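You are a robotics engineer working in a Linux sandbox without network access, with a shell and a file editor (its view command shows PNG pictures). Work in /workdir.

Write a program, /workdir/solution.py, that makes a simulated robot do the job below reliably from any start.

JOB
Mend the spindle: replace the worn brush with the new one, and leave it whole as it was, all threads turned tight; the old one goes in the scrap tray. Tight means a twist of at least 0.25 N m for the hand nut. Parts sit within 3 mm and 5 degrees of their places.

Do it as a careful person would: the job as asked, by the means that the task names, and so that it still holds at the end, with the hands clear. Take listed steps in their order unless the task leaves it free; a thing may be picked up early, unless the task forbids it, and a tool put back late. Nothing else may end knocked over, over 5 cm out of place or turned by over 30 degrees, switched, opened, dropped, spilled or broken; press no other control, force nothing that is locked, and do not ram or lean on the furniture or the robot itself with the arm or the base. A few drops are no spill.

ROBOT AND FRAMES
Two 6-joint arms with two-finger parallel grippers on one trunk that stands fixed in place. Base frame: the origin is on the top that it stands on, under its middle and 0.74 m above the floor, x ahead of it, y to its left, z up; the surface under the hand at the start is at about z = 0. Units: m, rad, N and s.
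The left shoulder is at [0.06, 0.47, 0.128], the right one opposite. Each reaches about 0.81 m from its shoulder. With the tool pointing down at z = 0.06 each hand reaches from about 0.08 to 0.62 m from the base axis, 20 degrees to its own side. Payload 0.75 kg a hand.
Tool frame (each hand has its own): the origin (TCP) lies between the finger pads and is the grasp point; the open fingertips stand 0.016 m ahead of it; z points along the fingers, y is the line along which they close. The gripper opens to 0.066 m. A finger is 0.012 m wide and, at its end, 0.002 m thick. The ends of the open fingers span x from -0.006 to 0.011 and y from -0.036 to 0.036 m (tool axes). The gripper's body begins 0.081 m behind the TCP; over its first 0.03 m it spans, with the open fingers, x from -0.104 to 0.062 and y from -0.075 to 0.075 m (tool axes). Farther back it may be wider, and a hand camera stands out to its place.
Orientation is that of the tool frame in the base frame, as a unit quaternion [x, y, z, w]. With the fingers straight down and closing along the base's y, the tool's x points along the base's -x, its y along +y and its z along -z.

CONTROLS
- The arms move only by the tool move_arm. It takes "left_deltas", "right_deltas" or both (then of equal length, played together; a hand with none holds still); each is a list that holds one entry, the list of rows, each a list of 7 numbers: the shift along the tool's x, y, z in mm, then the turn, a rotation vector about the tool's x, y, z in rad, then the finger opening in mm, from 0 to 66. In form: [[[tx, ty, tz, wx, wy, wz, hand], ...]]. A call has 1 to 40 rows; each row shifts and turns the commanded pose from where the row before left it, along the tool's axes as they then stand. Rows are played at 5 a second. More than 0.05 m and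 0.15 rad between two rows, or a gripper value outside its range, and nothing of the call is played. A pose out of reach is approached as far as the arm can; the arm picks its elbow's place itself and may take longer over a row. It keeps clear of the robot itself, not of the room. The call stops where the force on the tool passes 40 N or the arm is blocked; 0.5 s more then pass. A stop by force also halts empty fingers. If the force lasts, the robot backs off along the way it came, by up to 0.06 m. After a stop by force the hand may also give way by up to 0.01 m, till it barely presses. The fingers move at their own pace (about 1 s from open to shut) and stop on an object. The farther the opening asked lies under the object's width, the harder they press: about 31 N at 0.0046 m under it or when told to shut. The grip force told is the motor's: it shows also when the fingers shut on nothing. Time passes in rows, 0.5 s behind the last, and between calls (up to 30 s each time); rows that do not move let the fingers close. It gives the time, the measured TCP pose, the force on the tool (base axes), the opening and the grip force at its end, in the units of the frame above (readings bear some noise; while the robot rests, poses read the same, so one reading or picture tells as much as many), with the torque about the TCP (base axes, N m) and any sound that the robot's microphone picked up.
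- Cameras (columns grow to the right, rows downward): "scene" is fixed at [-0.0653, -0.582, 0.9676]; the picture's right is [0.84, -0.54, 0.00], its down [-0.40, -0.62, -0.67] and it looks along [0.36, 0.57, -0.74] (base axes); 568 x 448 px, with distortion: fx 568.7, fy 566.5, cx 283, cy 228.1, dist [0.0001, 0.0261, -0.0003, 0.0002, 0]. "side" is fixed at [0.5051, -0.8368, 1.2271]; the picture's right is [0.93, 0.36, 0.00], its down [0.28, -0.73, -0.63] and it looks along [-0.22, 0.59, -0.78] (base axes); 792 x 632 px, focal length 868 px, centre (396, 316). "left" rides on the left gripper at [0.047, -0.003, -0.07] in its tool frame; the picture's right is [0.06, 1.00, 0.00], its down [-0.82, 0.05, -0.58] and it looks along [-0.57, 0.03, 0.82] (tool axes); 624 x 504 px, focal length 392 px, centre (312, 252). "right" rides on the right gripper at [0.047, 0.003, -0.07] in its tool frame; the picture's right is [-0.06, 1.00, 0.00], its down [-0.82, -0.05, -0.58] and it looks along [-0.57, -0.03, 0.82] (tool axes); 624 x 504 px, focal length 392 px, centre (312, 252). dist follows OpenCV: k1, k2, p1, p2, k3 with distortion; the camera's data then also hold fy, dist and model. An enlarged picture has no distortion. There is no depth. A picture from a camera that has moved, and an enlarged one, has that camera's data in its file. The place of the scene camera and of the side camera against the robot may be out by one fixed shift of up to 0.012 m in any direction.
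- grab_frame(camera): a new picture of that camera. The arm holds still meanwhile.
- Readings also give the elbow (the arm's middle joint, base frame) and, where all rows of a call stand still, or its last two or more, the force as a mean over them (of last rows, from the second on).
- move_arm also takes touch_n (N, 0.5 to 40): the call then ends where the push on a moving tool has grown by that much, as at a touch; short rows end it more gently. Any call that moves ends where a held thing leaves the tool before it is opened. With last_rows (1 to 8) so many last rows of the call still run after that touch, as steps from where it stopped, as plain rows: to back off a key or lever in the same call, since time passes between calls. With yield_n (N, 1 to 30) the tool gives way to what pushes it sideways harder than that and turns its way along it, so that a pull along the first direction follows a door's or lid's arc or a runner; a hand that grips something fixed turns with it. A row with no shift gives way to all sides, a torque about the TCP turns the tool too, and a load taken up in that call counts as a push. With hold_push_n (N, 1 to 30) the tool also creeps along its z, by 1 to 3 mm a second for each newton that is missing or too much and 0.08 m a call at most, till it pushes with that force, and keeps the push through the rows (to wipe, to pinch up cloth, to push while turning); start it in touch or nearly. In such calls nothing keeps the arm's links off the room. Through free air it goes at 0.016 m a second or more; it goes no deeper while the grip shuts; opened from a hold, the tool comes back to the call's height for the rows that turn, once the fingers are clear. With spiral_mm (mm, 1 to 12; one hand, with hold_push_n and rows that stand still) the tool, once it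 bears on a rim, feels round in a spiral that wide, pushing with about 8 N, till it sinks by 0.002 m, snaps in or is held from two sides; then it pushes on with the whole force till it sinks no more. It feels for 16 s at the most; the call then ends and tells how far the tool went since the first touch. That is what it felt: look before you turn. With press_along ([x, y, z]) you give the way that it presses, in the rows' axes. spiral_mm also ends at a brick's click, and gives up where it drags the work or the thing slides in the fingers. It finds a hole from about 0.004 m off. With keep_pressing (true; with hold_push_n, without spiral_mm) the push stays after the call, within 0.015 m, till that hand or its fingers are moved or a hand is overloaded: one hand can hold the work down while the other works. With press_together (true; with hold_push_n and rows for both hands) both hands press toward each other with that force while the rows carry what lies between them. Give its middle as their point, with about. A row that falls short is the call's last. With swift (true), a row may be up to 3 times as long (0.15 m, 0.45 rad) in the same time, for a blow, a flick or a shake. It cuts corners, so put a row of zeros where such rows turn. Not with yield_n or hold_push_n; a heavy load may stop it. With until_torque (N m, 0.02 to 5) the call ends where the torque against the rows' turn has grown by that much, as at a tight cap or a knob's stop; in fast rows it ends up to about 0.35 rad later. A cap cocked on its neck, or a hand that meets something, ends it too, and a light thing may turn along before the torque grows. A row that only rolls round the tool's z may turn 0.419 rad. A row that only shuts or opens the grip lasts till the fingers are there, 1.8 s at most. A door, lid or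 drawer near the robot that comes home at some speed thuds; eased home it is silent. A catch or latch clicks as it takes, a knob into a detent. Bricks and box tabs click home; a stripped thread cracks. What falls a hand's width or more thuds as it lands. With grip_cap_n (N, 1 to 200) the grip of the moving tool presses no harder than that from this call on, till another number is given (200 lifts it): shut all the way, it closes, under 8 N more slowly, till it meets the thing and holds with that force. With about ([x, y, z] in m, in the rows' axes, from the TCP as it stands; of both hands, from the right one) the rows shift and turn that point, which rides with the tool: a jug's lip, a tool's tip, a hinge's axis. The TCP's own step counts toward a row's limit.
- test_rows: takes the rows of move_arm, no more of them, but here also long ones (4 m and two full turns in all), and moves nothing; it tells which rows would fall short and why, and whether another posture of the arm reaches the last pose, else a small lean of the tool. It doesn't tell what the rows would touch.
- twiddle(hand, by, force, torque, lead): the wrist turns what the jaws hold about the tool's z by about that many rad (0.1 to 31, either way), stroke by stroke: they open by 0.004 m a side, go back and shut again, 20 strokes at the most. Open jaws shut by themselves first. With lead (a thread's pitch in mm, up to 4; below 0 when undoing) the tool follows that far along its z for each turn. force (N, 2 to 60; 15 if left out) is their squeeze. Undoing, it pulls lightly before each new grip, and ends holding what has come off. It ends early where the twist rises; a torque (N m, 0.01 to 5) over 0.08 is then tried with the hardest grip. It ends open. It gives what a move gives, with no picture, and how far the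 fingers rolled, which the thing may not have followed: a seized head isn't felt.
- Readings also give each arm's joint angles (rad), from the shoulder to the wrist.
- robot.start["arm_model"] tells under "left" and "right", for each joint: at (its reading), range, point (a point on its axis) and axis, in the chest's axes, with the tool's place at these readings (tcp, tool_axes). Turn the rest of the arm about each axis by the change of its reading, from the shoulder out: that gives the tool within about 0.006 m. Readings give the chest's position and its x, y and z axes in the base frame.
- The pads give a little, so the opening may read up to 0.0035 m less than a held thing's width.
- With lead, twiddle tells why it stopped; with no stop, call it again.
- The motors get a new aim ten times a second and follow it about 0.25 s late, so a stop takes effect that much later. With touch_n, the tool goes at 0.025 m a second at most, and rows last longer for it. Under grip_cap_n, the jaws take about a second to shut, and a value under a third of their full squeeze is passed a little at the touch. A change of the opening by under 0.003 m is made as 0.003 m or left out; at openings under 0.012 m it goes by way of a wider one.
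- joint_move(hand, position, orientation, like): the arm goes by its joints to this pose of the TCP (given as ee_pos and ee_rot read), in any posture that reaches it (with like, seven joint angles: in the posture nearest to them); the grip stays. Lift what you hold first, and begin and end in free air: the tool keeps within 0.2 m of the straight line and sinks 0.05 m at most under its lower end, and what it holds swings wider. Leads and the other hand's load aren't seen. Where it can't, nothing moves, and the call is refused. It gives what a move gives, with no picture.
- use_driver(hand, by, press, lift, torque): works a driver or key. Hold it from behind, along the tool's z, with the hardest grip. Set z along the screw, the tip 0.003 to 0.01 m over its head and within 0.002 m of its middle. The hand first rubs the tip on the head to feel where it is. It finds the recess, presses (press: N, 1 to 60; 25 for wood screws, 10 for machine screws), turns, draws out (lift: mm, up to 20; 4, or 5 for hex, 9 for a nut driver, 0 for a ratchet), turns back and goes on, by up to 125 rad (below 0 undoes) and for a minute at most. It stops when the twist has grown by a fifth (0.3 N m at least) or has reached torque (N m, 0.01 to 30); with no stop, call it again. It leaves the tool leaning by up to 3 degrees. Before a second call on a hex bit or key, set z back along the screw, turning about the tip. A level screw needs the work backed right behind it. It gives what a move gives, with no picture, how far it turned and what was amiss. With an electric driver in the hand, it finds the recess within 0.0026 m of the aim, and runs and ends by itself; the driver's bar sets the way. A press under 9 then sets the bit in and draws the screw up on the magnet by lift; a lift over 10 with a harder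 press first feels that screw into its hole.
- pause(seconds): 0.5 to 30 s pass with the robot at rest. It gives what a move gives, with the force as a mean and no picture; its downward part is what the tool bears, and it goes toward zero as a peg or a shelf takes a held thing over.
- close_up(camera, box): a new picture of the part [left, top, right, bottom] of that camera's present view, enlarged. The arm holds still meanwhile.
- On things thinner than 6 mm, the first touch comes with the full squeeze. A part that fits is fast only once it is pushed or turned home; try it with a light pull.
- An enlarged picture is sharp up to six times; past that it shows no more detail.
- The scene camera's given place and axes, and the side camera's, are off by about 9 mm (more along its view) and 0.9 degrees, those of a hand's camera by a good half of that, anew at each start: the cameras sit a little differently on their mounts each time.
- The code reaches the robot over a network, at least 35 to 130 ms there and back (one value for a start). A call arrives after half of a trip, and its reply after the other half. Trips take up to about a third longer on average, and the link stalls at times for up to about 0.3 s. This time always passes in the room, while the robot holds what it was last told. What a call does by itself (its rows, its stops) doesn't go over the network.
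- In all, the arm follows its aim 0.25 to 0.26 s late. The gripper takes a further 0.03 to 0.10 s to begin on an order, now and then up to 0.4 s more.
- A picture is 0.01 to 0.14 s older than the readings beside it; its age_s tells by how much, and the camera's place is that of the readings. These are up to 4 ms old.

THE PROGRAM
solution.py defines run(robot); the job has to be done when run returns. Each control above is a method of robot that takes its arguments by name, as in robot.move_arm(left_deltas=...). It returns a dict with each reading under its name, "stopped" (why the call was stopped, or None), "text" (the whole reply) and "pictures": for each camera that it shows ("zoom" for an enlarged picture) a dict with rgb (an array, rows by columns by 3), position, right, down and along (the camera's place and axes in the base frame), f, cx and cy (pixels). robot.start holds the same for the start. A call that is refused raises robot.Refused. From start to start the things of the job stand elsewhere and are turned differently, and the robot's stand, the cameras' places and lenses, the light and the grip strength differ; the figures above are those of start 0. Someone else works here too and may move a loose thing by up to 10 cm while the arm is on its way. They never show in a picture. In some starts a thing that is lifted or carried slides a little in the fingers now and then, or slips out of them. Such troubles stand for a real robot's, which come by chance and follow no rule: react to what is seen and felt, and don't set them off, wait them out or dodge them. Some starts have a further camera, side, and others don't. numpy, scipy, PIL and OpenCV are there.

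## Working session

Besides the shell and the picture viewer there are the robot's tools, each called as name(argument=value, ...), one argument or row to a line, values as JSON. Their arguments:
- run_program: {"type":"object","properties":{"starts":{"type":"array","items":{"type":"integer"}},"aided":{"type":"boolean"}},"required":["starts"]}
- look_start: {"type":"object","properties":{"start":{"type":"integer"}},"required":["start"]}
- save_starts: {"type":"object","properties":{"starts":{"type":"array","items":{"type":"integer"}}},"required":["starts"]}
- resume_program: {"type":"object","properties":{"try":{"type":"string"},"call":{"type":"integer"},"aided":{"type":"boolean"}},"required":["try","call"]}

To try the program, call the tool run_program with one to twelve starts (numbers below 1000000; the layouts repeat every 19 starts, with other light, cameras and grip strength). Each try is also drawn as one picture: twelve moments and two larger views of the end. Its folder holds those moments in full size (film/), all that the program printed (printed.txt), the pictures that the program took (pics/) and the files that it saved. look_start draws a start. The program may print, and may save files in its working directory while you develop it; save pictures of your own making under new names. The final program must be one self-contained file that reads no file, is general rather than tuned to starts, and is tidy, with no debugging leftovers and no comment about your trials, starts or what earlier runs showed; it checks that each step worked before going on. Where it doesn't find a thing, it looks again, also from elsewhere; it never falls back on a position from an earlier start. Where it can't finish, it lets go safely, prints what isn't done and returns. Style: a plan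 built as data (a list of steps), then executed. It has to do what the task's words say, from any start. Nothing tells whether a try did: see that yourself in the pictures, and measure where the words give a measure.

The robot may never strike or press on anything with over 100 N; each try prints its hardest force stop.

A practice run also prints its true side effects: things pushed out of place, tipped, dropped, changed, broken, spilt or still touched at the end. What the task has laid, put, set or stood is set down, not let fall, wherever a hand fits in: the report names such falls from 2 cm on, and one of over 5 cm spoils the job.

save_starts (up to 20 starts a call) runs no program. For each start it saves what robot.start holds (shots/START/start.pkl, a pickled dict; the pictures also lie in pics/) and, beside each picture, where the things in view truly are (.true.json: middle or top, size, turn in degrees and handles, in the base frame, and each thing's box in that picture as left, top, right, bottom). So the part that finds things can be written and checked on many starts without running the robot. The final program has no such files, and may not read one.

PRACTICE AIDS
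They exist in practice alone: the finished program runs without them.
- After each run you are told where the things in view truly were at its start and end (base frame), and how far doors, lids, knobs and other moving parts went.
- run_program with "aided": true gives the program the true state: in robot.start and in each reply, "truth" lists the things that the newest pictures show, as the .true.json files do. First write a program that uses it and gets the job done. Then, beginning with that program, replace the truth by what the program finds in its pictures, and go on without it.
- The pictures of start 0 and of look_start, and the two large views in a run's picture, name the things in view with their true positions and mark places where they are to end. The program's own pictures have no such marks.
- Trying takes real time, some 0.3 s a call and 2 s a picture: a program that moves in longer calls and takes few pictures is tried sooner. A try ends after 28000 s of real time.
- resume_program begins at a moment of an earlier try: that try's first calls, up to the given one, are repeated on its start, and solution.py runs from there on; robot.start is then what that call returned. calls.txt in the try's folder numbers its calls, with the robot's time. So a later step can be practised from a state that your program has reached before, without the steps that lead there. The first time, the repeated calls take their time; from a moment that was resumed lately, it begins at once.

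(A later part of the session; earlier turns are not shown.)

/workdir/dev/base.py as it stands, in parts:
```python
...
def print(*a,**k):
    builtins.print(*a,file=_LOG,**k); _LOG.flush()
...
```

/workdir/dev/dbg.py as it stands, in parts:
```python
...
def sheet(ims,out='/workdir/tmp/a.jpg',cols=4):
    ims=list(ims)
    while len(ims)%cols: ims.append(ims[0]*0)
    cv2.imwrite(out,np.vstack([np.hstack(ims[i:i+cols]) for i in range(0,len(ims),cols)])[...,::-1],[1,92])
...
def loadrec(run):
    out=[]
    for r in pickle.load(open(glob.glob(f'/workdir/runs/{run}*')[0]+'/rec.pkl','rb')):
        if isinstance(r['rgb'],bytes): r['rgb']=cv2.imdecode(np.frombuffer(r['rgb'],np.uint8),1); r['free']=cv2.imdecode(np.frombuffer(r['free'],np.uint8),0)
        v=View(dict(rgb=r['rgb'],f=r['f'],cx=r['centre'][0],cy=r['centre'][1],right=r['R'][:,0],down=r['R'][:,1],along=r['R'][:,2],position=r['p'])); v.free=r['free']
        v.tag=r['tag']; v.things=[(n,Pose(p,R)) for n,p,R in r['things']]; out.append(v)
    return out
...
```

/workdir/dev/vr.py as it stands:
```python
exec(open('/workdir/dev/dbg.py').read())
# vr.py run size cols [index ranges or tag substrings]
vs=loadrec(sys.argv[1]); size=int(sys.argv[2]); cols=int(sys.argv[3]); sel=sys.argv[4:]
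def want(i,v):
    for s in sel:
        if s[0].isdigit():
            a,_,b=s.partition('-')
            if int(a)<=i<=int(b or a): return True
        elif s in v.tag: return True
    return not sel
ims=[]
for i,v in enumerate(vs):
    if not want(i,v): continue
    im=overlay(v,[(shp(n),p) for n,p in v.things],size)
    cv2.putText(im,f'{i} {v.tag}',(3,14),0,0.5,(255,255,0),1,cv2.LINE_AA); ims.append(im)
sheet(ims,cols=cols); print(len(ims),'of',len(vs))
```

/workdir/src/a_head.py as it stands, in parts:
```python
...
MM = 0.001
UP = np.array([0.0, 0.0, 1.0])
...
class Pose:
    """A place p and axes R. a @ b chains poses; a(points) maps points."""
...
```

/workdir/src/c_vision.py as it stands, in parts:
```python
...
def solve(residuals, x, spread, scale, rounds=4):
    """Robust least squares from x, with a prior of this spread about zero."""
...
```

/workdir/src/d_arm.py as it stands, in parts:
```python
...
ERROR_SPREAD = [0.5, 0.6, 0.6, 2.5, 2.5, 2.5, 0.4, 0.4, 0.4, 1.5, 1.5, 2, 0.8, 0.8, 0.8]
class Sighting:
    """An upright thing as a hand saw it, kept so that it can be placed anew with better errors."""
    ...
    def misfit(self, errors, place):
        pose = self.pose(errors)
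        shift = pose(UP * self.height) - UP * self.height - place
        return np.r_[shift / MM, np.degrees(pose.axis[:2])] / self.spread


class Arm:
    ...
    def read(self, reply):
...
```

run_program(
  starts=[0,3,10,15],
  aided=true,
)

```text
start 0: the program ran to its end; ended at 114 s after 79 calls; force stops 0; side effects: bf nut is still touched; picture: runs/008_start0/film.png
truly, at the start (base frame, m): new brush middle [0.178, -0.146, 0.016], turned 81.0 degrees; felt disc middle [0.28, 0.2, 0.1], turned -90.0 degrees; cotton mop middle [0.28, 0.2, 0.131], turned -90.0 degrees; clamp flange middle [0.28, 0.2, 0.155], turned -90.0 degrees; hand nut middle [0.28, 0.2, 0.174], turned -90.0 degrees; worn brush middle [0.28, 0.2, 0.056], turned -90.0 degrees; scrap tray top [0.44, -0.175, 0.004], turned -90.0 degrees; leaflet middle [0.546, 0.352, 0.133], turned -78.0 degrees
truly, at the end (base frame, m): new brush middle [0.178, -0.146, 0.016], turned 81.0 degrees; felt disc middle [0.28, 0.2, 0.101], turned -90.0 degrees; cotton mop middle [0.28, 0.2, 0.132], turned -90.0 degrees; clamp flange middle [0.28, 0.2, 0.156], turned -90.0 degrees; hand nut middle [0.279, 0.199, 0.221], turned -90.0 degrees; worn brush middle [0.28, 0.2, 0.056], turned -90.0 degrees; scrap tray top [0.44, -0.175, 0.004], turned -90.0 degrees; leaflet middle [0.546, 0.352, 0.133], turned -78.0 degrees; scrap tray middle [0.44, -0.175, 0.013], turned -90.0 degrees

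start 3: the program ran to its end; ended at 109 s after 75 calls; force stops 0; side effects: bf nut is still touched; picture: runs/008_start3/film.png
truly, at the start (base frame, m): new brush middle [0.285, -0.194, 0.016], turned 135.0 degrees; felt disc middle [0.28, 0.15, 0.1], turned -90.0 degrees; cotton mop middle [0.28, 0.15, 0.131], turned -90.0 degrees; clamp flange middle [0.28, 0.15, 0.155], turned -90.0 degrees; hand nut middle [0.28, 0.15, 0.174], turned -90.0 degrees; worn brush middle [0.28, 0.15, 0.056], turned -90.0 degrees; scrap tray top [0.316, -0.014, 0.004], turned -75.0 degrees; scrap tray middle [0.316, -0.014, 0.013], turned -75.0 degrees; leaflet middle [0.592, 0.16, 0.133], turned -96.0 degrees
truly, at the end (base frame, m): new brush middle [0.285, -0.194, 0.016], turned 135.0 degrees; felt disc middle [0.28, 0.15, 0.101], turned -90.0 degrees; cotton mop middle [0.28, 0.15, 0.132], turned -90.0 degrees; clamp flange middle [0.28, 0.15, 0.156], turned -90.0 degrees; hand nut middle [0.279, 0.153, 0.219], turned -44.0 degrees; worn brush middle [0.28, 0.15, 0.056], turned -90.0 degrees; scrap tray top [0.316, -0.014, 0.004], turned -75.0 degrees; scrap tray middle [0.316, -0.014, 0.013], turned -75.0 degrees; leaflet middle [0.592, 0.16, 0.133], turned -96.0 degrees

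start 10: the program ran to its end; ended at 114 s after 75 calls; force stops 0; side effects: bf nut is still touched; picture: runs/008_start10/film.png
truly, at the start (base frame, m): new brush middle [0.215, -0.02, 0.016], turned -83.0 degrees; felt disc middle [0.18, 0.15, 0.1], turned -90.0 degrees; cotton mop middle [0.18, 0.15, 0.131], turned -90.0 degrees; clamp flange middle [0.18, 0.15, 0.155], turned -90.0 degrees; hand nut middle [0.18, 0.15, 0.174], turned -90.0 degrees; worn brush middle [0.18, 0.15, 0.056], turned -90.0 degrees; scrap tray top [0.143, -0.256, 0.004], turned -18.0 degrees; leaflet middle [0.509, 0.25, 0.133], turned -86.0 degrees; scrap tray middle [0.143, -0.256, 0.013], turned -18.0 degrees
truly, at the end (base frame, m): new brush middle [0.215, -0.02, 0.016], turned -83.0 degrees; felt disc middle [0.18, 0.15, 0.101], turned -90.0 degrees; cotton mop middle [0.18, 0.15, 0.132], turned -90.0 degrees; clamp flange middle [0.18, 0.15, 0.156], turned -90.0 degrees; hand nut middle [0.18, 0.151, 0.221], turned -33.0 degrees; worn brush middle [0.18, 0.15, 0.056], turned -90.0 degrees; scrap tray top [0.143, -0.256, 0.004], turned -18.0 degrees; scrap tray middle [0.143, -0.256, 0.013], turned -18.0 degrees; leaflet middle [0.509, 0.25, 0.133], turned -86.0 degrees

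start 15: the program ran to its end; ended at 112 s after 73 calls; force stops 0; side effects: bf nut is still touched; picture: runs/008_start15/film.png
truly, at the start (base frame, m): new brush middle [0.315, 0.025, 0.016], turned -98.0 degrees; felt disc middle [0.23, 0.1, 0.1], turned -90.0 degrees; cotton mop middle [0.23, 0.1, 0.131], turned -90.0 degrees; clamp flange middle [0.23, 0.1, 0.155], turned -90.0 degrees; hand nut middle [0.23, 0.1, 0.174], turned -90.0 degrees; worn brush middle [0.23, 0.1, 0.056], turned -90.0 degrees; scrap tray top [0.39, -0.275, 0.004], turned -90.0 degrees; leaflet middle [0.492, 0.23, 0.133], turned -88.0 degrees; scrap tray middle [0.39, -0.275, 0.013], turned -90.0 degrees
truly, at the end (base frame, m): new brush middle [0.315, 0.025, 0.016], turned -98.0 degrees; felt disc middle [0.23, 0.1, 0.101], turned -90.0 degrees; cotton mop middle [0.23, 0.1, 0.132], turned -90.0 degrees; clamp flange middle [0.23, 0.1, 0.156], turned -90.0 degrees; hand nut middle [0.229, 0.102, 0.221], turned -49.0 degrees; worn brush middle [0.23, 0.1, 0.056], turned -90.0 degrees; scrap tray top [0.39, -0.275, 0.004], turned -90.0 degrees; leaflet middle [0.492, 0.23, 0.133], turned -88.0 degrees; scrap tray middle [0.39, -0.275, 0.013], turned -90.0 degrees
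```

```bash
cd /workdir && cut -c1-190 runs/008_start3/log.txt; grep -h "PULL\|nut yaw" runs/008_start{0,10,15}/log.txt; python3 dev/vr.py 008_start3 400 4 9-11 16-24
```

```text
  L run                    t=3 p=[160.8 294.9 330.5] F=[ 2. -3.  3.] Tz=0.01 o=65.9 q=[ 0.    1.93 -0.  ] 
  R run                    t=5 p=[ 161.5 -296.   329. ] F=[1. 3. 4.] Tz=-0.01 o=65.9 q=[-0.01  1.93  0.  ] 
  L run                    t=10 p=[197.1 614.9 329.1] F=[-0. -1. -1.] Tz=-0.02 o=65.9 q=[ 0.01  2.1  -0.03] 
  L run                    t=14 p=[249.7 204.9 285.3] F=[-1.  2. -3.] Tz=0.03 o=65.9 q=[-0.01  1.77 -0.01] 
  #4 sight share=0.89 n=506 p=[283.1 122.5  10.3] d=[  3.1 -27.5  10.3] lean=[-1.57  3.88] sp=[0.1 0.1 0.2 0.1 0.1]
   err [-0.    0.29  0.27 -0.87  2.91  0.01  0.14  0.12 -0.   -0.    0.    0.23 -0.09  0.3  -0.  ] [272.35 151.08   0.  ]
  L run                    t=18 p=[216.2 229.6 199.3] F=[ 2. -1.  1.] Tz=0.00 o=65.9 q=[-0.03  0.4   0.05] 
  #5 sight share=0.86 n=515 p=[267.3 151.5  -2.6] d=[-5.   0.4 -2.6] lean=[2.77 1.52] sp=[0.1 0.1 0.1 0.1 0.1]
   err [-0.    0.32  0.24 -2.24  2.86 -2.57  0.17 -0.02 -0.1  -0.01 -0.    0.65  0.89  0.36  0.26] [275.09 153.14   0.  ]
  L run                    t=19 p=[219. 234. 135.] F=[1. 0. 2.] Tz=-0.03 o=65.9 q=[ 0.11  0.1  -0.03] 
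  #6 sight share=0.83 n=708 p=[280.1 154.3  -2.1] d=[ 5.1  1.2 -2.1] lean=[ 0.28 -0.07] sp=[0.1 0.1 0.  0.1 0.1]
   err [ 0.    0.32  0.24 -2.8   2.72 -2.49  0.2  -0.02 -0.14 -0.23 -0.03  0.32  1.38  0.37  0.25] [277.42 153.27   0.  ]
  L run                    t=22 p=[258.1 178.9 233.5] F=[-3.  4. -1.] Tz=0.03 o=65.9 q=[0.05 1.55 0.17] 
  #7 sight share=0.89 n=456 p=[276.4 152.   -0.4] d=[-1.  -1.3 -0.4] lean=[-0.25 -0.  ] sp=[0.  0.  0.1 0.1 0.1]
   err [-0.    0.3   0.26 -2.98  2.79 -2.5   0.2  -0.04 -0.18 -0.36 -0.04  0.12  1.66  0.37  0.25] [276.9  153.17   0.  ]
  L run@S                  t=25 p=[  1.4   0.1 236.1] F=[-2.  3. -2.] Tz=-0.03 o=65.9 q=[ 0.05  1.58 -1.22] 
  #8 sight share=0.93 n=267 p=[274.8 157.2  -1.4] d=[-2.1  4.  -1.4] lean=[ 0.13 -1.29] sp=[0.1 0.1 0.1 0.1 0.1]
   err [ 0.01  0.34  0.25 -2.52  2.71 -2.64  0.08 -0.03 -0.12  0.49 -0.28  0.34  1.15  0.46  0.27] [275.24 152.91   0.  ]
  L run@S                  t=29 p=[  1.8  -2.5 235.7] F=[ 2. -2.  2.] Tz=0.01 o=65.9 q=[ 0.05  1.57 -2.58] 
  #9 sight share=0.95 n=291 p=[277.7 155.9  -0.8] d=[ 2.5  3.  -0.8] lean=[-0.77 -1.  ] sp=[0.1 0.1 0.1 0.1 0.1]
   err [ 0.01  0.29  0.23 -2.06  2.81 -2.77  0.06 -0.05 -0.14  0.59 -0.82  0.7   0.67  0.48  0.28] [273.58 152.23   0.  ]
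nut yaw 1.2483083951460219
  L run grip@S             t=30 p=[  2.2  -2.  235.5] F=[ 2. -3.  2.] Tz=-0.05 o=57.9 q=[ 0.05  1.57 -2.58] 
  L run@S                  t=31 p=[  0.   -1.6 209.2] F=[ 2. -5.  2.] Tz=0.02 o=57.9 q=[ 0.04  1.49 -2.39] 
  L run@S                  t=32 p=[ -0.8   0.3 191. ] F=[ 4. -5.  2.] Tz=-0.01 o=57.9 q=[ 0.03  1.42 -2.38] 
  L run@S                  t=33 p=[  0.2   0.2 185.1] F=[ 3. -4.  2.] Tz=0.02 o=57.9 q=[ 0.03  1.39 -2.38] 
  L run settle@S           t=34 p=[ -0.3   0.  184.7] F=[ 1. -3.  0.] Tz=0.00 o=57.9 q=[ 0.04  1.39 -2.39] 
  L run settle@S           t=34 p=[ -0.    0.5 184.8] F=[ 1. -1.  1.] Tz=0.01 o=57.9 q=[ 0.04  1.39 -2.39] 
  L run settle@S           t=35 p=[  0.2   1.9 182.5] F=[-2.  2. -0.] Tz=0.00 o=57.9 q=[ 0.04  1.4  -2.39] 
  L run settle@S           t=36 p=[ -0.2   0.9 181.5] F=[-1.  1.  1.] Tz=0.02 o=57.9 q=[ 0.03  1.4  -2.39] 
  L run grip@S             t=37 p=[ -0.5  -0.3 181.4] F=[-1.  2. -0.] Tz=0.00 o=38.7 q=[ 0.04  1.4  -2.39] 
  L roll@S                 t=38 p=[ -0.6  -0.3 181.4] F=[-1.  3.  1.] Tz=-0.22 o=38.7 q=[ 0.04  1.4  -2.36] 
  L roll@S                 t=39 p=[ -0.5  -0.3 181.4] F=[-0.  2.  0.] Tz=-0.14 o=38.7 q=[ 0.04  1.4  -2.29] 
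  L roll@S                 t=40 p=[ -0.6  -0.3 181.4] F=[-1.  1. -1.] Tz=-0.15 o=38.7 q=[ 0.04  1.4  -2.22] 
  L roll@S                 t=40 p=[ -0.6  -0.3 181.4] F=[-2.  4. -0.] Tz=-0.13 o=38.7 q=[ 0.04  1.4  -2.16] 
  L roll@S                 t=41 p=[ -0.7  -0.3 181.5] F=[-1.  3.  1.] Tz=-0.07 o=38.7 q=[ 0.04  1.4  -2.1 ] 
  L roll@S                 t=42 p=[ -0.7  -0.3 181.5] F=[-1.  2. -0.] Tz=-0.13 o=38.7 q=[ 0.04  1.4  -2.04] 
  L roll@S                 t=45 p=[ -0.2  -0.9 182.8] F=[0. 1. 2.] Tz=-0.06 o=38.4 q=[0.04 1.4  3.05] 
  L run grip@S             t=46 p=[ -0.2  -0.8 182.8] F=[-0.  1.  1.] Tz=0.02 o=52.5 q=[0.04 1.4  3.06] 
  L roll@S                 t=50 p=[ -0.1  -0.5 182.7] F=[-1.  1.  0.] Tz=0.00 o=52.5 q=[ 0.04  1.4  -2.44] 
  L run grip@S             t=51 p=[  0.   -0.7 182.7] F=[-1.  1.  0.] Tz=0.04 o=38.4 q=[ 0.04  1.4  -2.44] 
  L roll@S                 t=55 p=[  0.2  -1.5 183.9] F=[ 0. -2.  4.] Tz=-0.07 o=38.1 q=[0.04 1.4  3.05] 
  L run grip@S             t=56 p=[  0.3  -1.7 183.8] F=[ 1. -1.  2.] Tz=-0.02 o=52.2 q=[0.04 1.4  3.05] 
  L roll@S                 t=59 p=[  0.2  -0.5 183.8] F=[ 1. -2.  0.] Tz=0.01 o=52.2 q=[ 0.04  1.41 -2.43] 
  L run grip@S             t=60 p=[  0.2  -0.7 183.8] F=[0. 0. 1.] Tz=0.00 o=38.4 q=[ 0.04  1.4  -2.44] 
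  L roll@S                 t=64 p=[  0.2  -1.2 185.3] F=[-0.  1.  4.] Tz=-0.06 o=38.1 q=[0.04 1.41 3.05] 
  L run grip@S             t=65 p=[  0.6  -0.7 185.3] F=[-1.  2. -0.] Tz=-0.02 o=52.2 q=[0.04 1.41 3.05] 
  L roll@S                 t=68 p=[  0.5   0.1 184.9] F=[0. 1. 0.] Tz=-0.02 o=52.2 q=[ 0.04  1.41 -2.43] 
  L run grip@S             t=69 p=[  0.2  -0.7 184.8] F=[0. 0. 0.] Tz=0.01 o=38.1 q=[ 0.04  1.41 -2.44] 
  L roll@S                 t=73 p=[  0.1  -1.4 186. ] F=[ 1. -1.  4.] Tz=-0.07 o=38.1 q=[0.04 1.41 3.05] 
  L run grip@S             t=74 p=[  0.   -1.1 186. ] F=[-1.  1.  0.] Tz=0.01 o=52.2 q=[0.04 1.41 3.06] 
  L roll@S                 t=77 p=[ -0.1   0.9 186.3] F=[-1.  1. -0.] Tz=0.00 o=52.2 q=[ 0.04  1.42 -2.43] 
  L run grip@S             t=78 p=[ -0.8  -0.2 186.1] F=[-1.  1.  0.] Tz=0.03 o=38.4 q=[ 0.04  1.41 -2.44] 
  L roll@S                 t=82 p=[ -0.2  -0.6 187.9] F=[-2.  3.  5.] Tz=-0.07 o=38.1 q=[0.04 1.42 3.05] 
  L run grip@S             t=83 p=[  0.2  -1.2 188. ] F=[-0.  1.  2.] Tz=0.00 o=52.2 q=[0.04 1.42 3.06] 
  L roll@S                 t=86 p=[  0.7   0.8 187.8] F=[-2.  1. -0.] Tz=-0.01 o=52.2 q=[ 0.04  1.42 -2.44] 
  L run grip@S             t=87 p=[  0.4  -0.5 187.8] F=[-0. -0.  0.] Tz=-0.02 o=38.1 q=[ 0.04  1.42 -2.44] 
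  L roll@S                 t=91 p=[  0.3  -1.2 188.9] F=[ 1. -0.  5.] Tz=-0.05 o=38.1 q=[0.04 1.42 3.05] 
  L run@S                  t=92 p=[  0.2  -1.1 189.2] F=[  1.  -2. -19.] Tz=-0.04 o=38.1 q=[0.04 1.44 3.05] 
PULL 5 0.29097956760612553
  L run@S                  t=93 p=[  0.4  -1.2 189. ] F=[0. 0. 7.] Tz=-0.04 o=38.1 q=[0.04 1.44 3.05] 
  L run grip@S             t=94 p=[  1.   -2.2 187.9] F=[ 2. -2.  3.] Tz=-0.04 o=51.8 q=[0.04 1.42 3.06] 
  L roll@S                 t=97 p=[  0.6  -1.2 187.5] F=[ 0. -0. -0.] Tz=0.01 o=51.8 q=[ 0.04  1.42 -2.43] 
  L run grip@S             t=98 p=[  0.7  -0.8 187.5] F=[ 1. -2. -0.] Tz=-0.01 o=38.1 q=[ 0.04  1.42 -2.44] 
  L roll@S                 t=102 p=[  0.3  -1.3 188.4] F=[ 2. -2. -1.] Tz=-0.02 o=37.8 q=[0.04 1.43 3.05] 
  L run@S                  t=103 p=[ -0.4  -1.  194.1] F=[-0. -1. -1.] Tz=-0.05 o=37.8 q=[0.04 1.45 3.06] 
PULL 6 6.0143628634694855
  L run@S                  t=104 p=[ -0.8   0.5 202.6] F=[-0.  1. -3.] Tz=-0.02 o=37.8 q=[0.04 1.49 3.06] 
PULL2 6 14.44460645897161
  L run@S                  t=105 p=[  0.    0.6 222.3] F=[ 0.  0. -3.] Tz=0.01 o=37.8 q=[0.04 1.55 3.06] 
  R run                    t=108 p=[232.2  25.2 176.6] F=[-2. -4. -0.] Tz=0.03 o=65.9 q=[-0.01  0.28  0.01] 
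  #18 sight share=0.79 n=639 p=[275.  154.4   7.2] d=[-5.   4.4  7.2] lean=[ 1.77 -1.74] sp=[0.1 0.2 0.1 0.1 0.1]
   err [-0.    0.08  0.07 -1.32  0.66 -1.12  0.07  0.05  0.01  0.04 -0.    0.05  0.09  0.03 -0.11] [278.18 148.08   0.  ]
nut yaw -0.7240667080282662
PULL 5 0.20164698624935973
PULL 6 4.416894157112855
PULL 7 6.0529881063589865
PULL2 7 16.24970132884915
nut yaw -0.398157087171516
PULL 5 0.42423772205171795
PULL 6 8.02141929783659
PULL2 6 16.899488083476356
nut yaw -0.42743165798411753
PULL 5 0.014131114937476763
PULL 6 6.4073772291392554
PULL2 6 16.39696522264228
7 of 20
```

View /workdir/tmp/a.jpg

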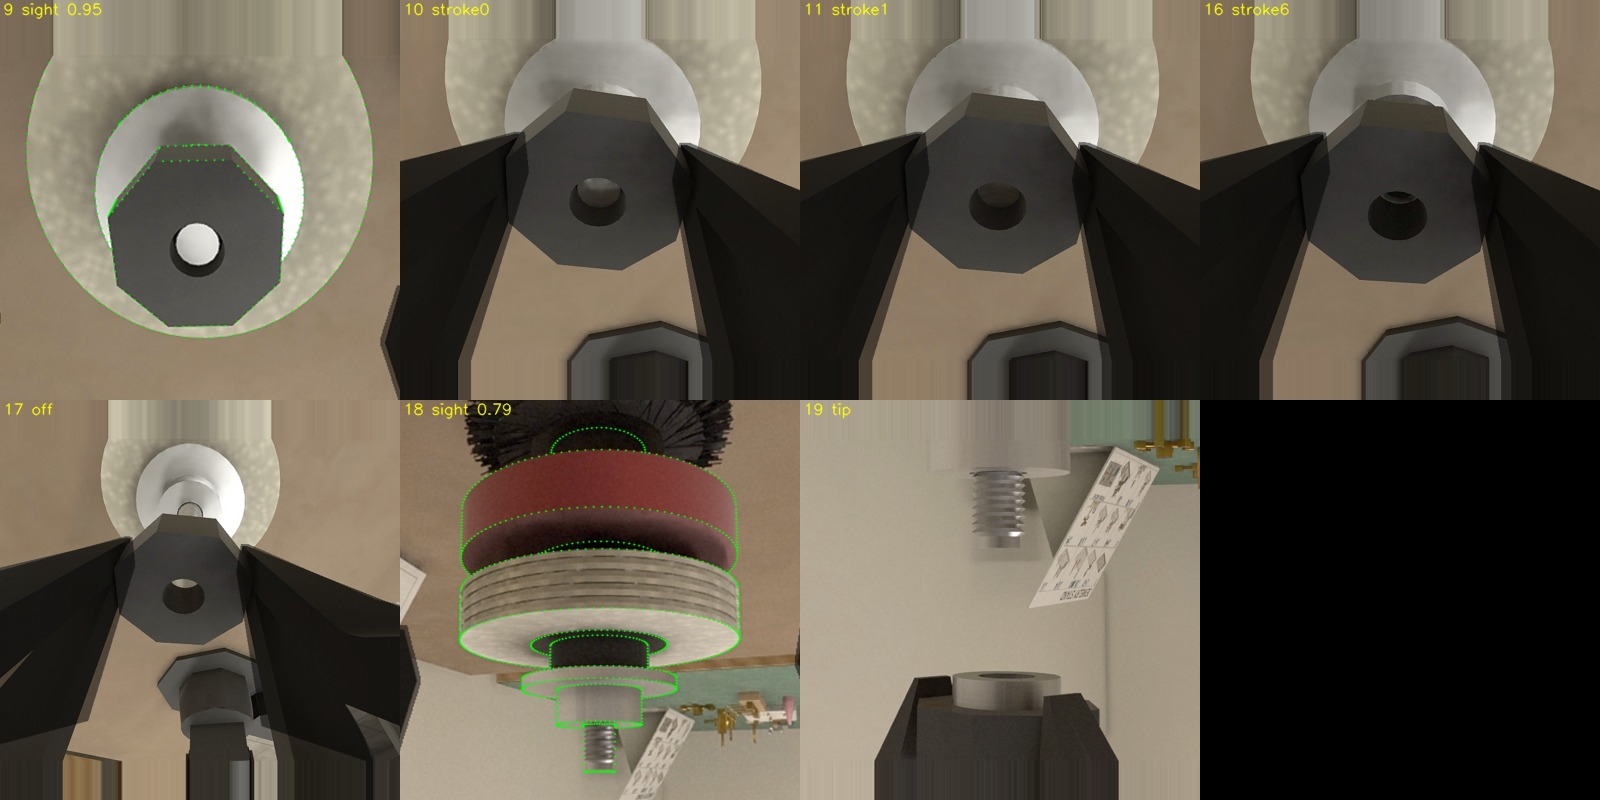

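```bash
cd /workdir && cat > dev/cal.py <<'EOF'
exec(open('/workdir/dev/dbg.py').read())
def loadcal(run):
    out={}
    for side,(e,S,ss) in pickle.load(open(glob.glob(f'/workdir/runs/{run}')[0]+'/cal.pkl','rb')).items():
        L=[]
        for r,lv,h,se,sp in ss or []:
            k=Sighting.__new__(Sighting); k.read=Pose(**r); k.levers=lv; k.height=h; k.seen=Pose(**se); k.spread=sp; L.append(k)
        out[side]=(e,S,L)
    return out
if __name__=='__main__':
  for run in sys.argv[1:]:
    e,S,SS=loadcal(run)['left']
    for sp in (ERROR_SPREAD,[3]*6+[1]*3+[5]*3+[2]*3):
        res=lambda x:np.concatenate([k.misfit(x[:-2],S+np.r_[x[-2:],0]*MM) for k in SS])
        x,d=solve(res,np.r_[e,0,0],sp+[100,100],40.,5)
        r=res(x).reshape(-1,5)*np.array([k.spread for k in SS]); print(run,x,np.sqrt((r**2).mean(0)))
    if '_start3' in run: print(r)
EOF
python3 dev/cal.py 008_start{0,3,10,15}; python3 - <<'EOF'
exec(open('/workdir/dev/dbg.py').read())
ims=[]
for s in (0,3,10,15):
    for v in loadrec(f'008_start{s}')[:4]: ims.append(cv2.resize(v.rgb,(420,340),interpolation=cv2.INTER_AREA))
sheet(ims)
EOF
```

```text
008_start0 [-0.01  0.11  0.15  1.53 -0.43  2.78 -0.04  0.02  0.01  0.31 -0.71  2.42 -0.65  0.99 -0.29  0.01 -0.02] [0.33 0.33 0.74 0.08 0.06]
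008_start0 [-0.17  0.41 -0.08  1.53 -0.34  2.15 -0.23  0.03  0.06  0.47 -0.82  3.19 -0.67  0.98 -0.95  1.23  0.04] [0.22 0.23 0.7  0.05 0.04]
008_start3 [ 0.    0.37  0.26 -2.2   2.67 -2.72  0.07 -0.05 -0.09  0.81 -0.97 -0.08  0.72  0.46  0.28  1.22  0.2 ] [2.35 1.16 0.94 0.25 0.19]
008_start3 [ 0.43  1.14  0.6  -2.21  2.54 -2.08 -0.47 -0.32 -0.17  1.09 -1.15 -0.85  0.73  0.42  0.92 -1.11 -1.52] [2.31 1.18 0.8  0.23 0.19]
[[-1.58 -0.99  0.76 -0.33 -0.05]
 [-0.32  1.17  0.96 -0.14  0.05]
 [ 4.68  1.82 -1.31  0.04 -0.07]
 [-2.36 -1.59  0.57 -0.26 -0.05]
 [-1.3  -0.41 -0.3  -0.14 -0.13]
 [ 0.51 -0.17 -0.4  -0.32 -0.44]]
008_start10 [-0.    0.24  0.19 -0.22 -1.63  7.04  0.11 -0.05 -0.06  0.12 -0.45  1.87  0.14 -0.64 -0.72 -0.01 -0.01] [0.54 0.28 0.59 0.08 0.06]
008_start10 [ 0.03  0.5   0.08 -0.25 -1.56  5.42 -0.06 -0.1   0.    0.33 -0.51  2.38  0.14 -0.69 -2.41  0.14 -0.46] [0.5  0.29 0.54 0.06 0.05]
008_start15 [-0.    0.12  0.01  1.58 -1.53 -0.57  0.   -0.05 -0.    0.03 -0.22  2.31 -0.51  0.19  0.06 -0.01 -0.01] [0.49 0.28 0.56 0.06 0.07]
008_start15 [ 0.08  0.43 -0.28  1.58 -1.43 -0.43 -0.15 -0.    0.04  0.15 -0.18  2.95 -0.51  0.18  0.19 -0.12 -1.  ] [0.4  0.24 0.53 0.06 0.05]
```

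View /workdir/tmp/a.jpg

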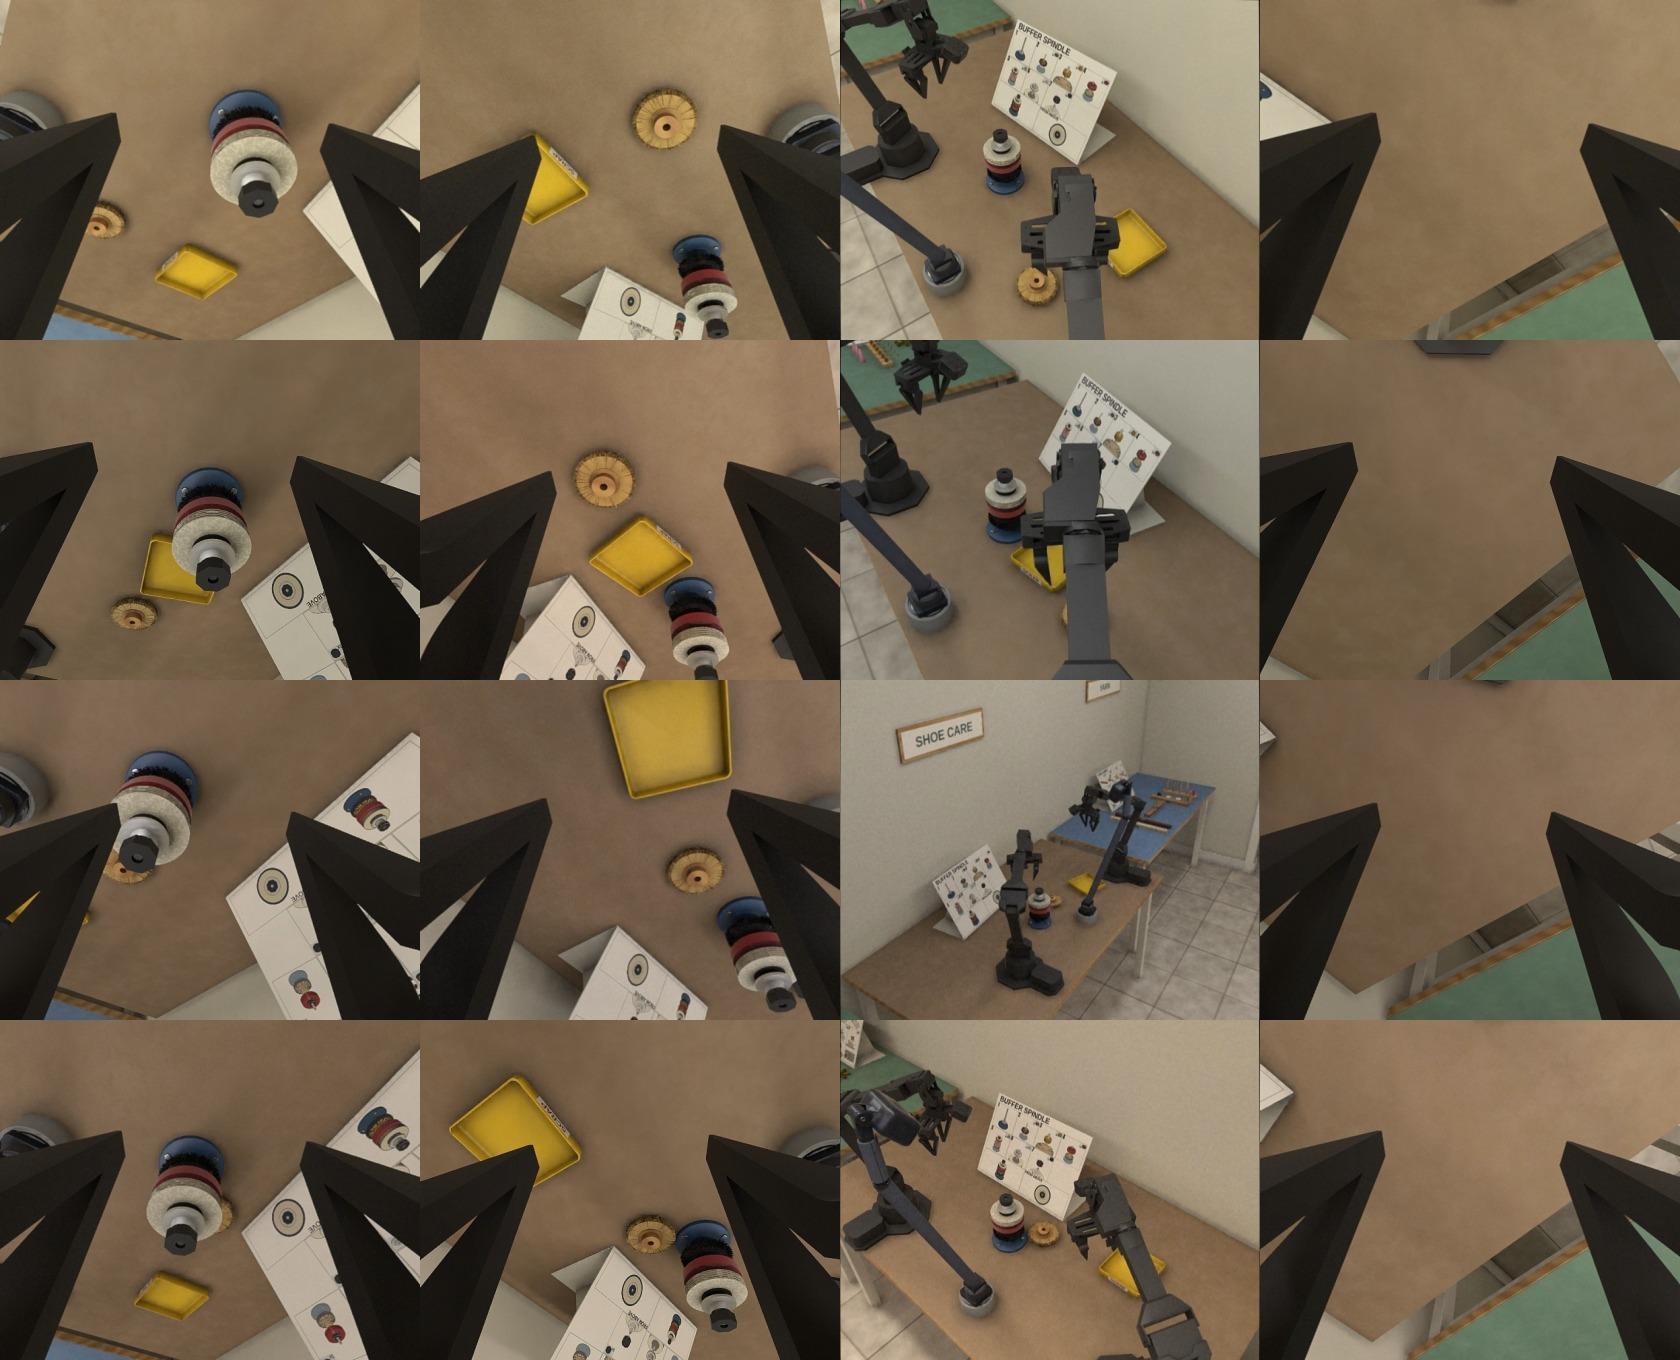

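```bash
cd /workdir && cat > dev/cal2.py <<'EOF'
exec(open('/workdir/dev/cal.py').read().split("if __name__")[0])
def old(s,side):
    L=[]
    for d in pickle.load(open(f'tmp/si_{s}_{side}.pkl','rb')):
        k=Sighting.__new__(Sighting); k.read=Pose(**d['read']); k.levers=d['leverage']; k.height=d['height']; k.seen=Pose(**d['seen']); k.spread=d['spread']*[1,1,1,.5,.5]; L.append(k)
    return L
def fit(SS,S,sh,extra,show=False):
    for k in SS:
        b=np.array([0.06,sh,0.1]); cols=[]
        for a in np.eye(3)[:2]: cols.append(np.r_[np.cross(a,k.read.p-b)@k.read.R,a@k.read.R]*np.radians(1))
        cols.append(np.r_[UP@k.read.R*MM,0,0,0])
        k.levers=np.c_[k.levers[:,:15],np.array(cols).T]
    res=lambda x:np.concatenate([k.misfit(x[:-2],S+np.r_[x[-2:],0]*MM) for k in SS])
    x,d=solve(res,np.zeros(20),ERROR_SPREAD+extra+[100,100],40.,6)
    r=res(x).reshape(-1,5)*np.array([k.spread for k in SS]); print('  ',x,np.sqrt((r**2).mean(0)))
    if show: print(r)
for s in (3,11,14,17):
    print(s); S=pickle.load(open(f'tmp/007_start{s}.pkl','rb'))['S']
    for ex in ([1e-3]*3,[2,2,1e-3],[2,2,3]): fit(old(s,'left'),S,0.47,ex)
for s in (0,3,10,15):
    e,S,SS=loadcal(f'008_start{s}')['left']; print(s)
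    for ex in ([1e-3]*3,[2,2,1e-3],[2,2,3]): fit(SS,S,0.47,ex)
EOF
python3 dev/cal2.py
```

```text
3
   [ 0.05  0.08  0.38 -2.92  3.07 -2.49  0.01  0.02 -0.4  -0.23 -0.05  1.6   1.75  0.47  0.25 -0.    0.    0.   -6.03  4.55] [1.32 0.91 0.75 0.09 0.09]
   [-0.01  0.03  0.33 -2.95  3.04 -3.17 -0.02  0.04 -0.37 -0.23 -0.06  1.48 -0.01  0.48  0.32 -0.92  1.56  0.   -2.09  7.02] [0.86 0.82 0.75 0.09 0.09]
   [-0.01  0.04  0.36 -2.95  3.   -3.17 -0.01  0.06 -0.37 -0.13 -0.06  1.69 -0.    0.37  0.32 -0.86  1.59  1.03 -2.06  6.93] [0.85 0.82 0.74 0.09 0.09]
11
   [ 0.   -0.06 -0.04 -0.04 -1.64 -0.45 -0.04  0.07  0.13 -0.26 -0.    2.57 -0.17  0.08  0.05  0.   -0.   -0.    5.87 -0.81] [0.41 0.44 0.49 0.06 0.05]
   [ 0.   -0.04 -0.03 -0.04 -1.65 -0.43 -0.03  0.07  0.13 -0.28 -0.    2.58 -0.12  0.09  0.04 -0.   -0.07 -0.    5.76 -0.86] [0.41 0.44 0.49 0.06 0.05]
   [ 0.   -0.04 -0.05 -0.04 -1.62 -0.43 -0.03  0.06  0.13 -0.3  -0.    2.51 -0.12  0.11  0.04 -0.02 -0.08 -0.33  5.73 -0.83] [0.41 0.44 0.49 0.06 0.05]
14
   [ 0.01 -0.04  0.13  3.33 -0.51 -1.9  -0.12  0.1   0.07  0.31 -0.03  2.7   0.2  -0.39  0.19 -0.    0.   -0.   -5.08 -6.78] [0.3  0.32 0.38 0.03 0.05]
   [ 0.01 -0.    0.14  3.33 -0.52 -1.91 -0.1   0.1   0.08  0.29 -0.03  2.73  0.18 -0.38  0.2  -0.08 -0.03 -0.   -5.08 -6.68] [0.29 0.32 0.37 0.03 0.05]
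   [ 0.01 -0.    0.14  3.33 -0.51 -1.91 -0.1   0.1   0.08  0.28 -0.03  2.7   0.18 -0.37  0.2  -0.09 -0.03 -0.12 -5.09 -6.67] [0.29 0.33 0.38 0.03 0.05]
17
   [ 0.    0.06  0.12  1.87  0.31 -2.53  0.04  0.06 -0.04 -0.08 -0.01  2.61 -0.92  0.09  0.26  0.   -0.   -0.   -4.51 -3.49] [0.34 0.33 0.45 0.02 0.03]
   [ 0.    0.01  0.1   1.88  0.32 -2.43  0.02  0.06 -0.04 -0.05 -0.01  2.58 -0.66  0.08  0.25  0.23 -0.16 -0.   -4.95 -3.92] [0.38 0.35 0.46 0.03 0.03]
   [ 0.    0.01  0.09  1.88  0.33 -2.43  0.02  0.06 -0.04 -0.06 -0.01  2.54 -0.66  0.1   0.25  0.22 -0.17 -0.19 -4.97 -3.9 ] [0.38 0.34 0.46 0.03 0.03]
0
   [-0.01  0.11  0.15  1.53 -0.43  2.78 -0.04  0.02  0.01  0.31 -0.71  2.42 -0.65  0.99 -0.29  0.    0.   -0.    0.01 -0.02] [0.33 0.33 0.74 0.08 0.06]
   [-0.01  0.01  0.12  1.54 -0.43  2.79 -0.09  0.02  0.01  0.33 -0.72  2.41 -0.65  0.98 -0.29  0.16  0.11 -0.    0.14 -0.26] [0.33 0.34 0.73 0.08 0.06]
   [-0.01  0.01  0.05  1.53 -0.32  2.79 -0.09 -0.01  0.01  0.3  -0.72  2.14 -0.65  0.98 -0.29  0.14  0.11 -0.9   0.1  -0.15] [0.33 0.35 0.74 0.08 0.06]
3
   [ 0.    0.37  0.26 -2.2   2.67 -2.72  0.07 -0.05 -0.09  0.81 -0.97 -0.08  0.72  0.46  0.28 -0.    0.   -0.    1.22  0.2 ] [2.35 1.16 0.94 0.25 0.19]
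   [-0.02  0.03  0.26 -3.29  2.61 -3.13 -0.03  0.   -0.21  0.17 -0.26 -0.21  0.58  0.52  0.32 -0.45  1.5   0.    6.37  2.9 ] [0.75 0.56 0.87 0.09 0.07]
   [-0.02  0.03  0.3  -3.3   2.54 -3.13 -0.03  0.02 -0.21  0.19 -0.27 -0.03  0.58  0.52  0.32 -0.44  1.51  0.56  6.42  2.85] [0.75 0.54 0.86 0.09 0.07]
10
   [-0.    0.24  0.19 -0.22 -1.63  7.04  0.11 -0.05 -0.06  0.12 -0.45  1.87  0.14 -0.64 -0.72  0.   -0.   -0.   -0.01 -0.01] [0.54 0.28 0.59 0.08 0.06]
   [-0.    0.04  0.11 -0.01 -1.64  7.09  0.01 -0.05 -0.06  0.23 -0.6   1.84  0.16 -0.67 -0.73  0.47 -0.1  -0.   -0.85 -0.9 ] [0.22 0.3  0.56 0.07 0.05]
   [-0.    0.04  0.04 -0.01 -1.5   7.09  0.01 -0.09 -0.06  0.2  -0.6   1.54  0.16 -0.66 -0.73  0.44 -0.11 -1.03 -0.87 -0.76] [0.2  0.31 0.57 0.07 0.05]
15
   [-0.    0.12  0.01  1.58 -1.53 -0.57  0.   -0.05 -0.    0.03 -0.22  2.31 -0.51  0.19  0.06  0.   -0.   -0.   -0.01 -0.01] [0.49 0.28 0.56 0.06 0.07]
   [-0.01  0.01 -0.04  1.7  -1.53 -0.52 -0.07 -0.06  0.    0.12 -0.31  2.24 -0.49  0.18  0.05  0.3  -0.03 -0.   -0.34 -0.56] [0.32 0.34 0.55 0.05 0.07]
   [-0.01  0.01 -0.11  1.69 -1.41 -0.52 -0.06 -0.09  0.01  0.08 -0.29  1.86 -0.49  0.18  0.05  0.26 -0.04 -1.07 -0.37 -0.43] [0.3  0.32 0.57 0.05 0.08]
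```

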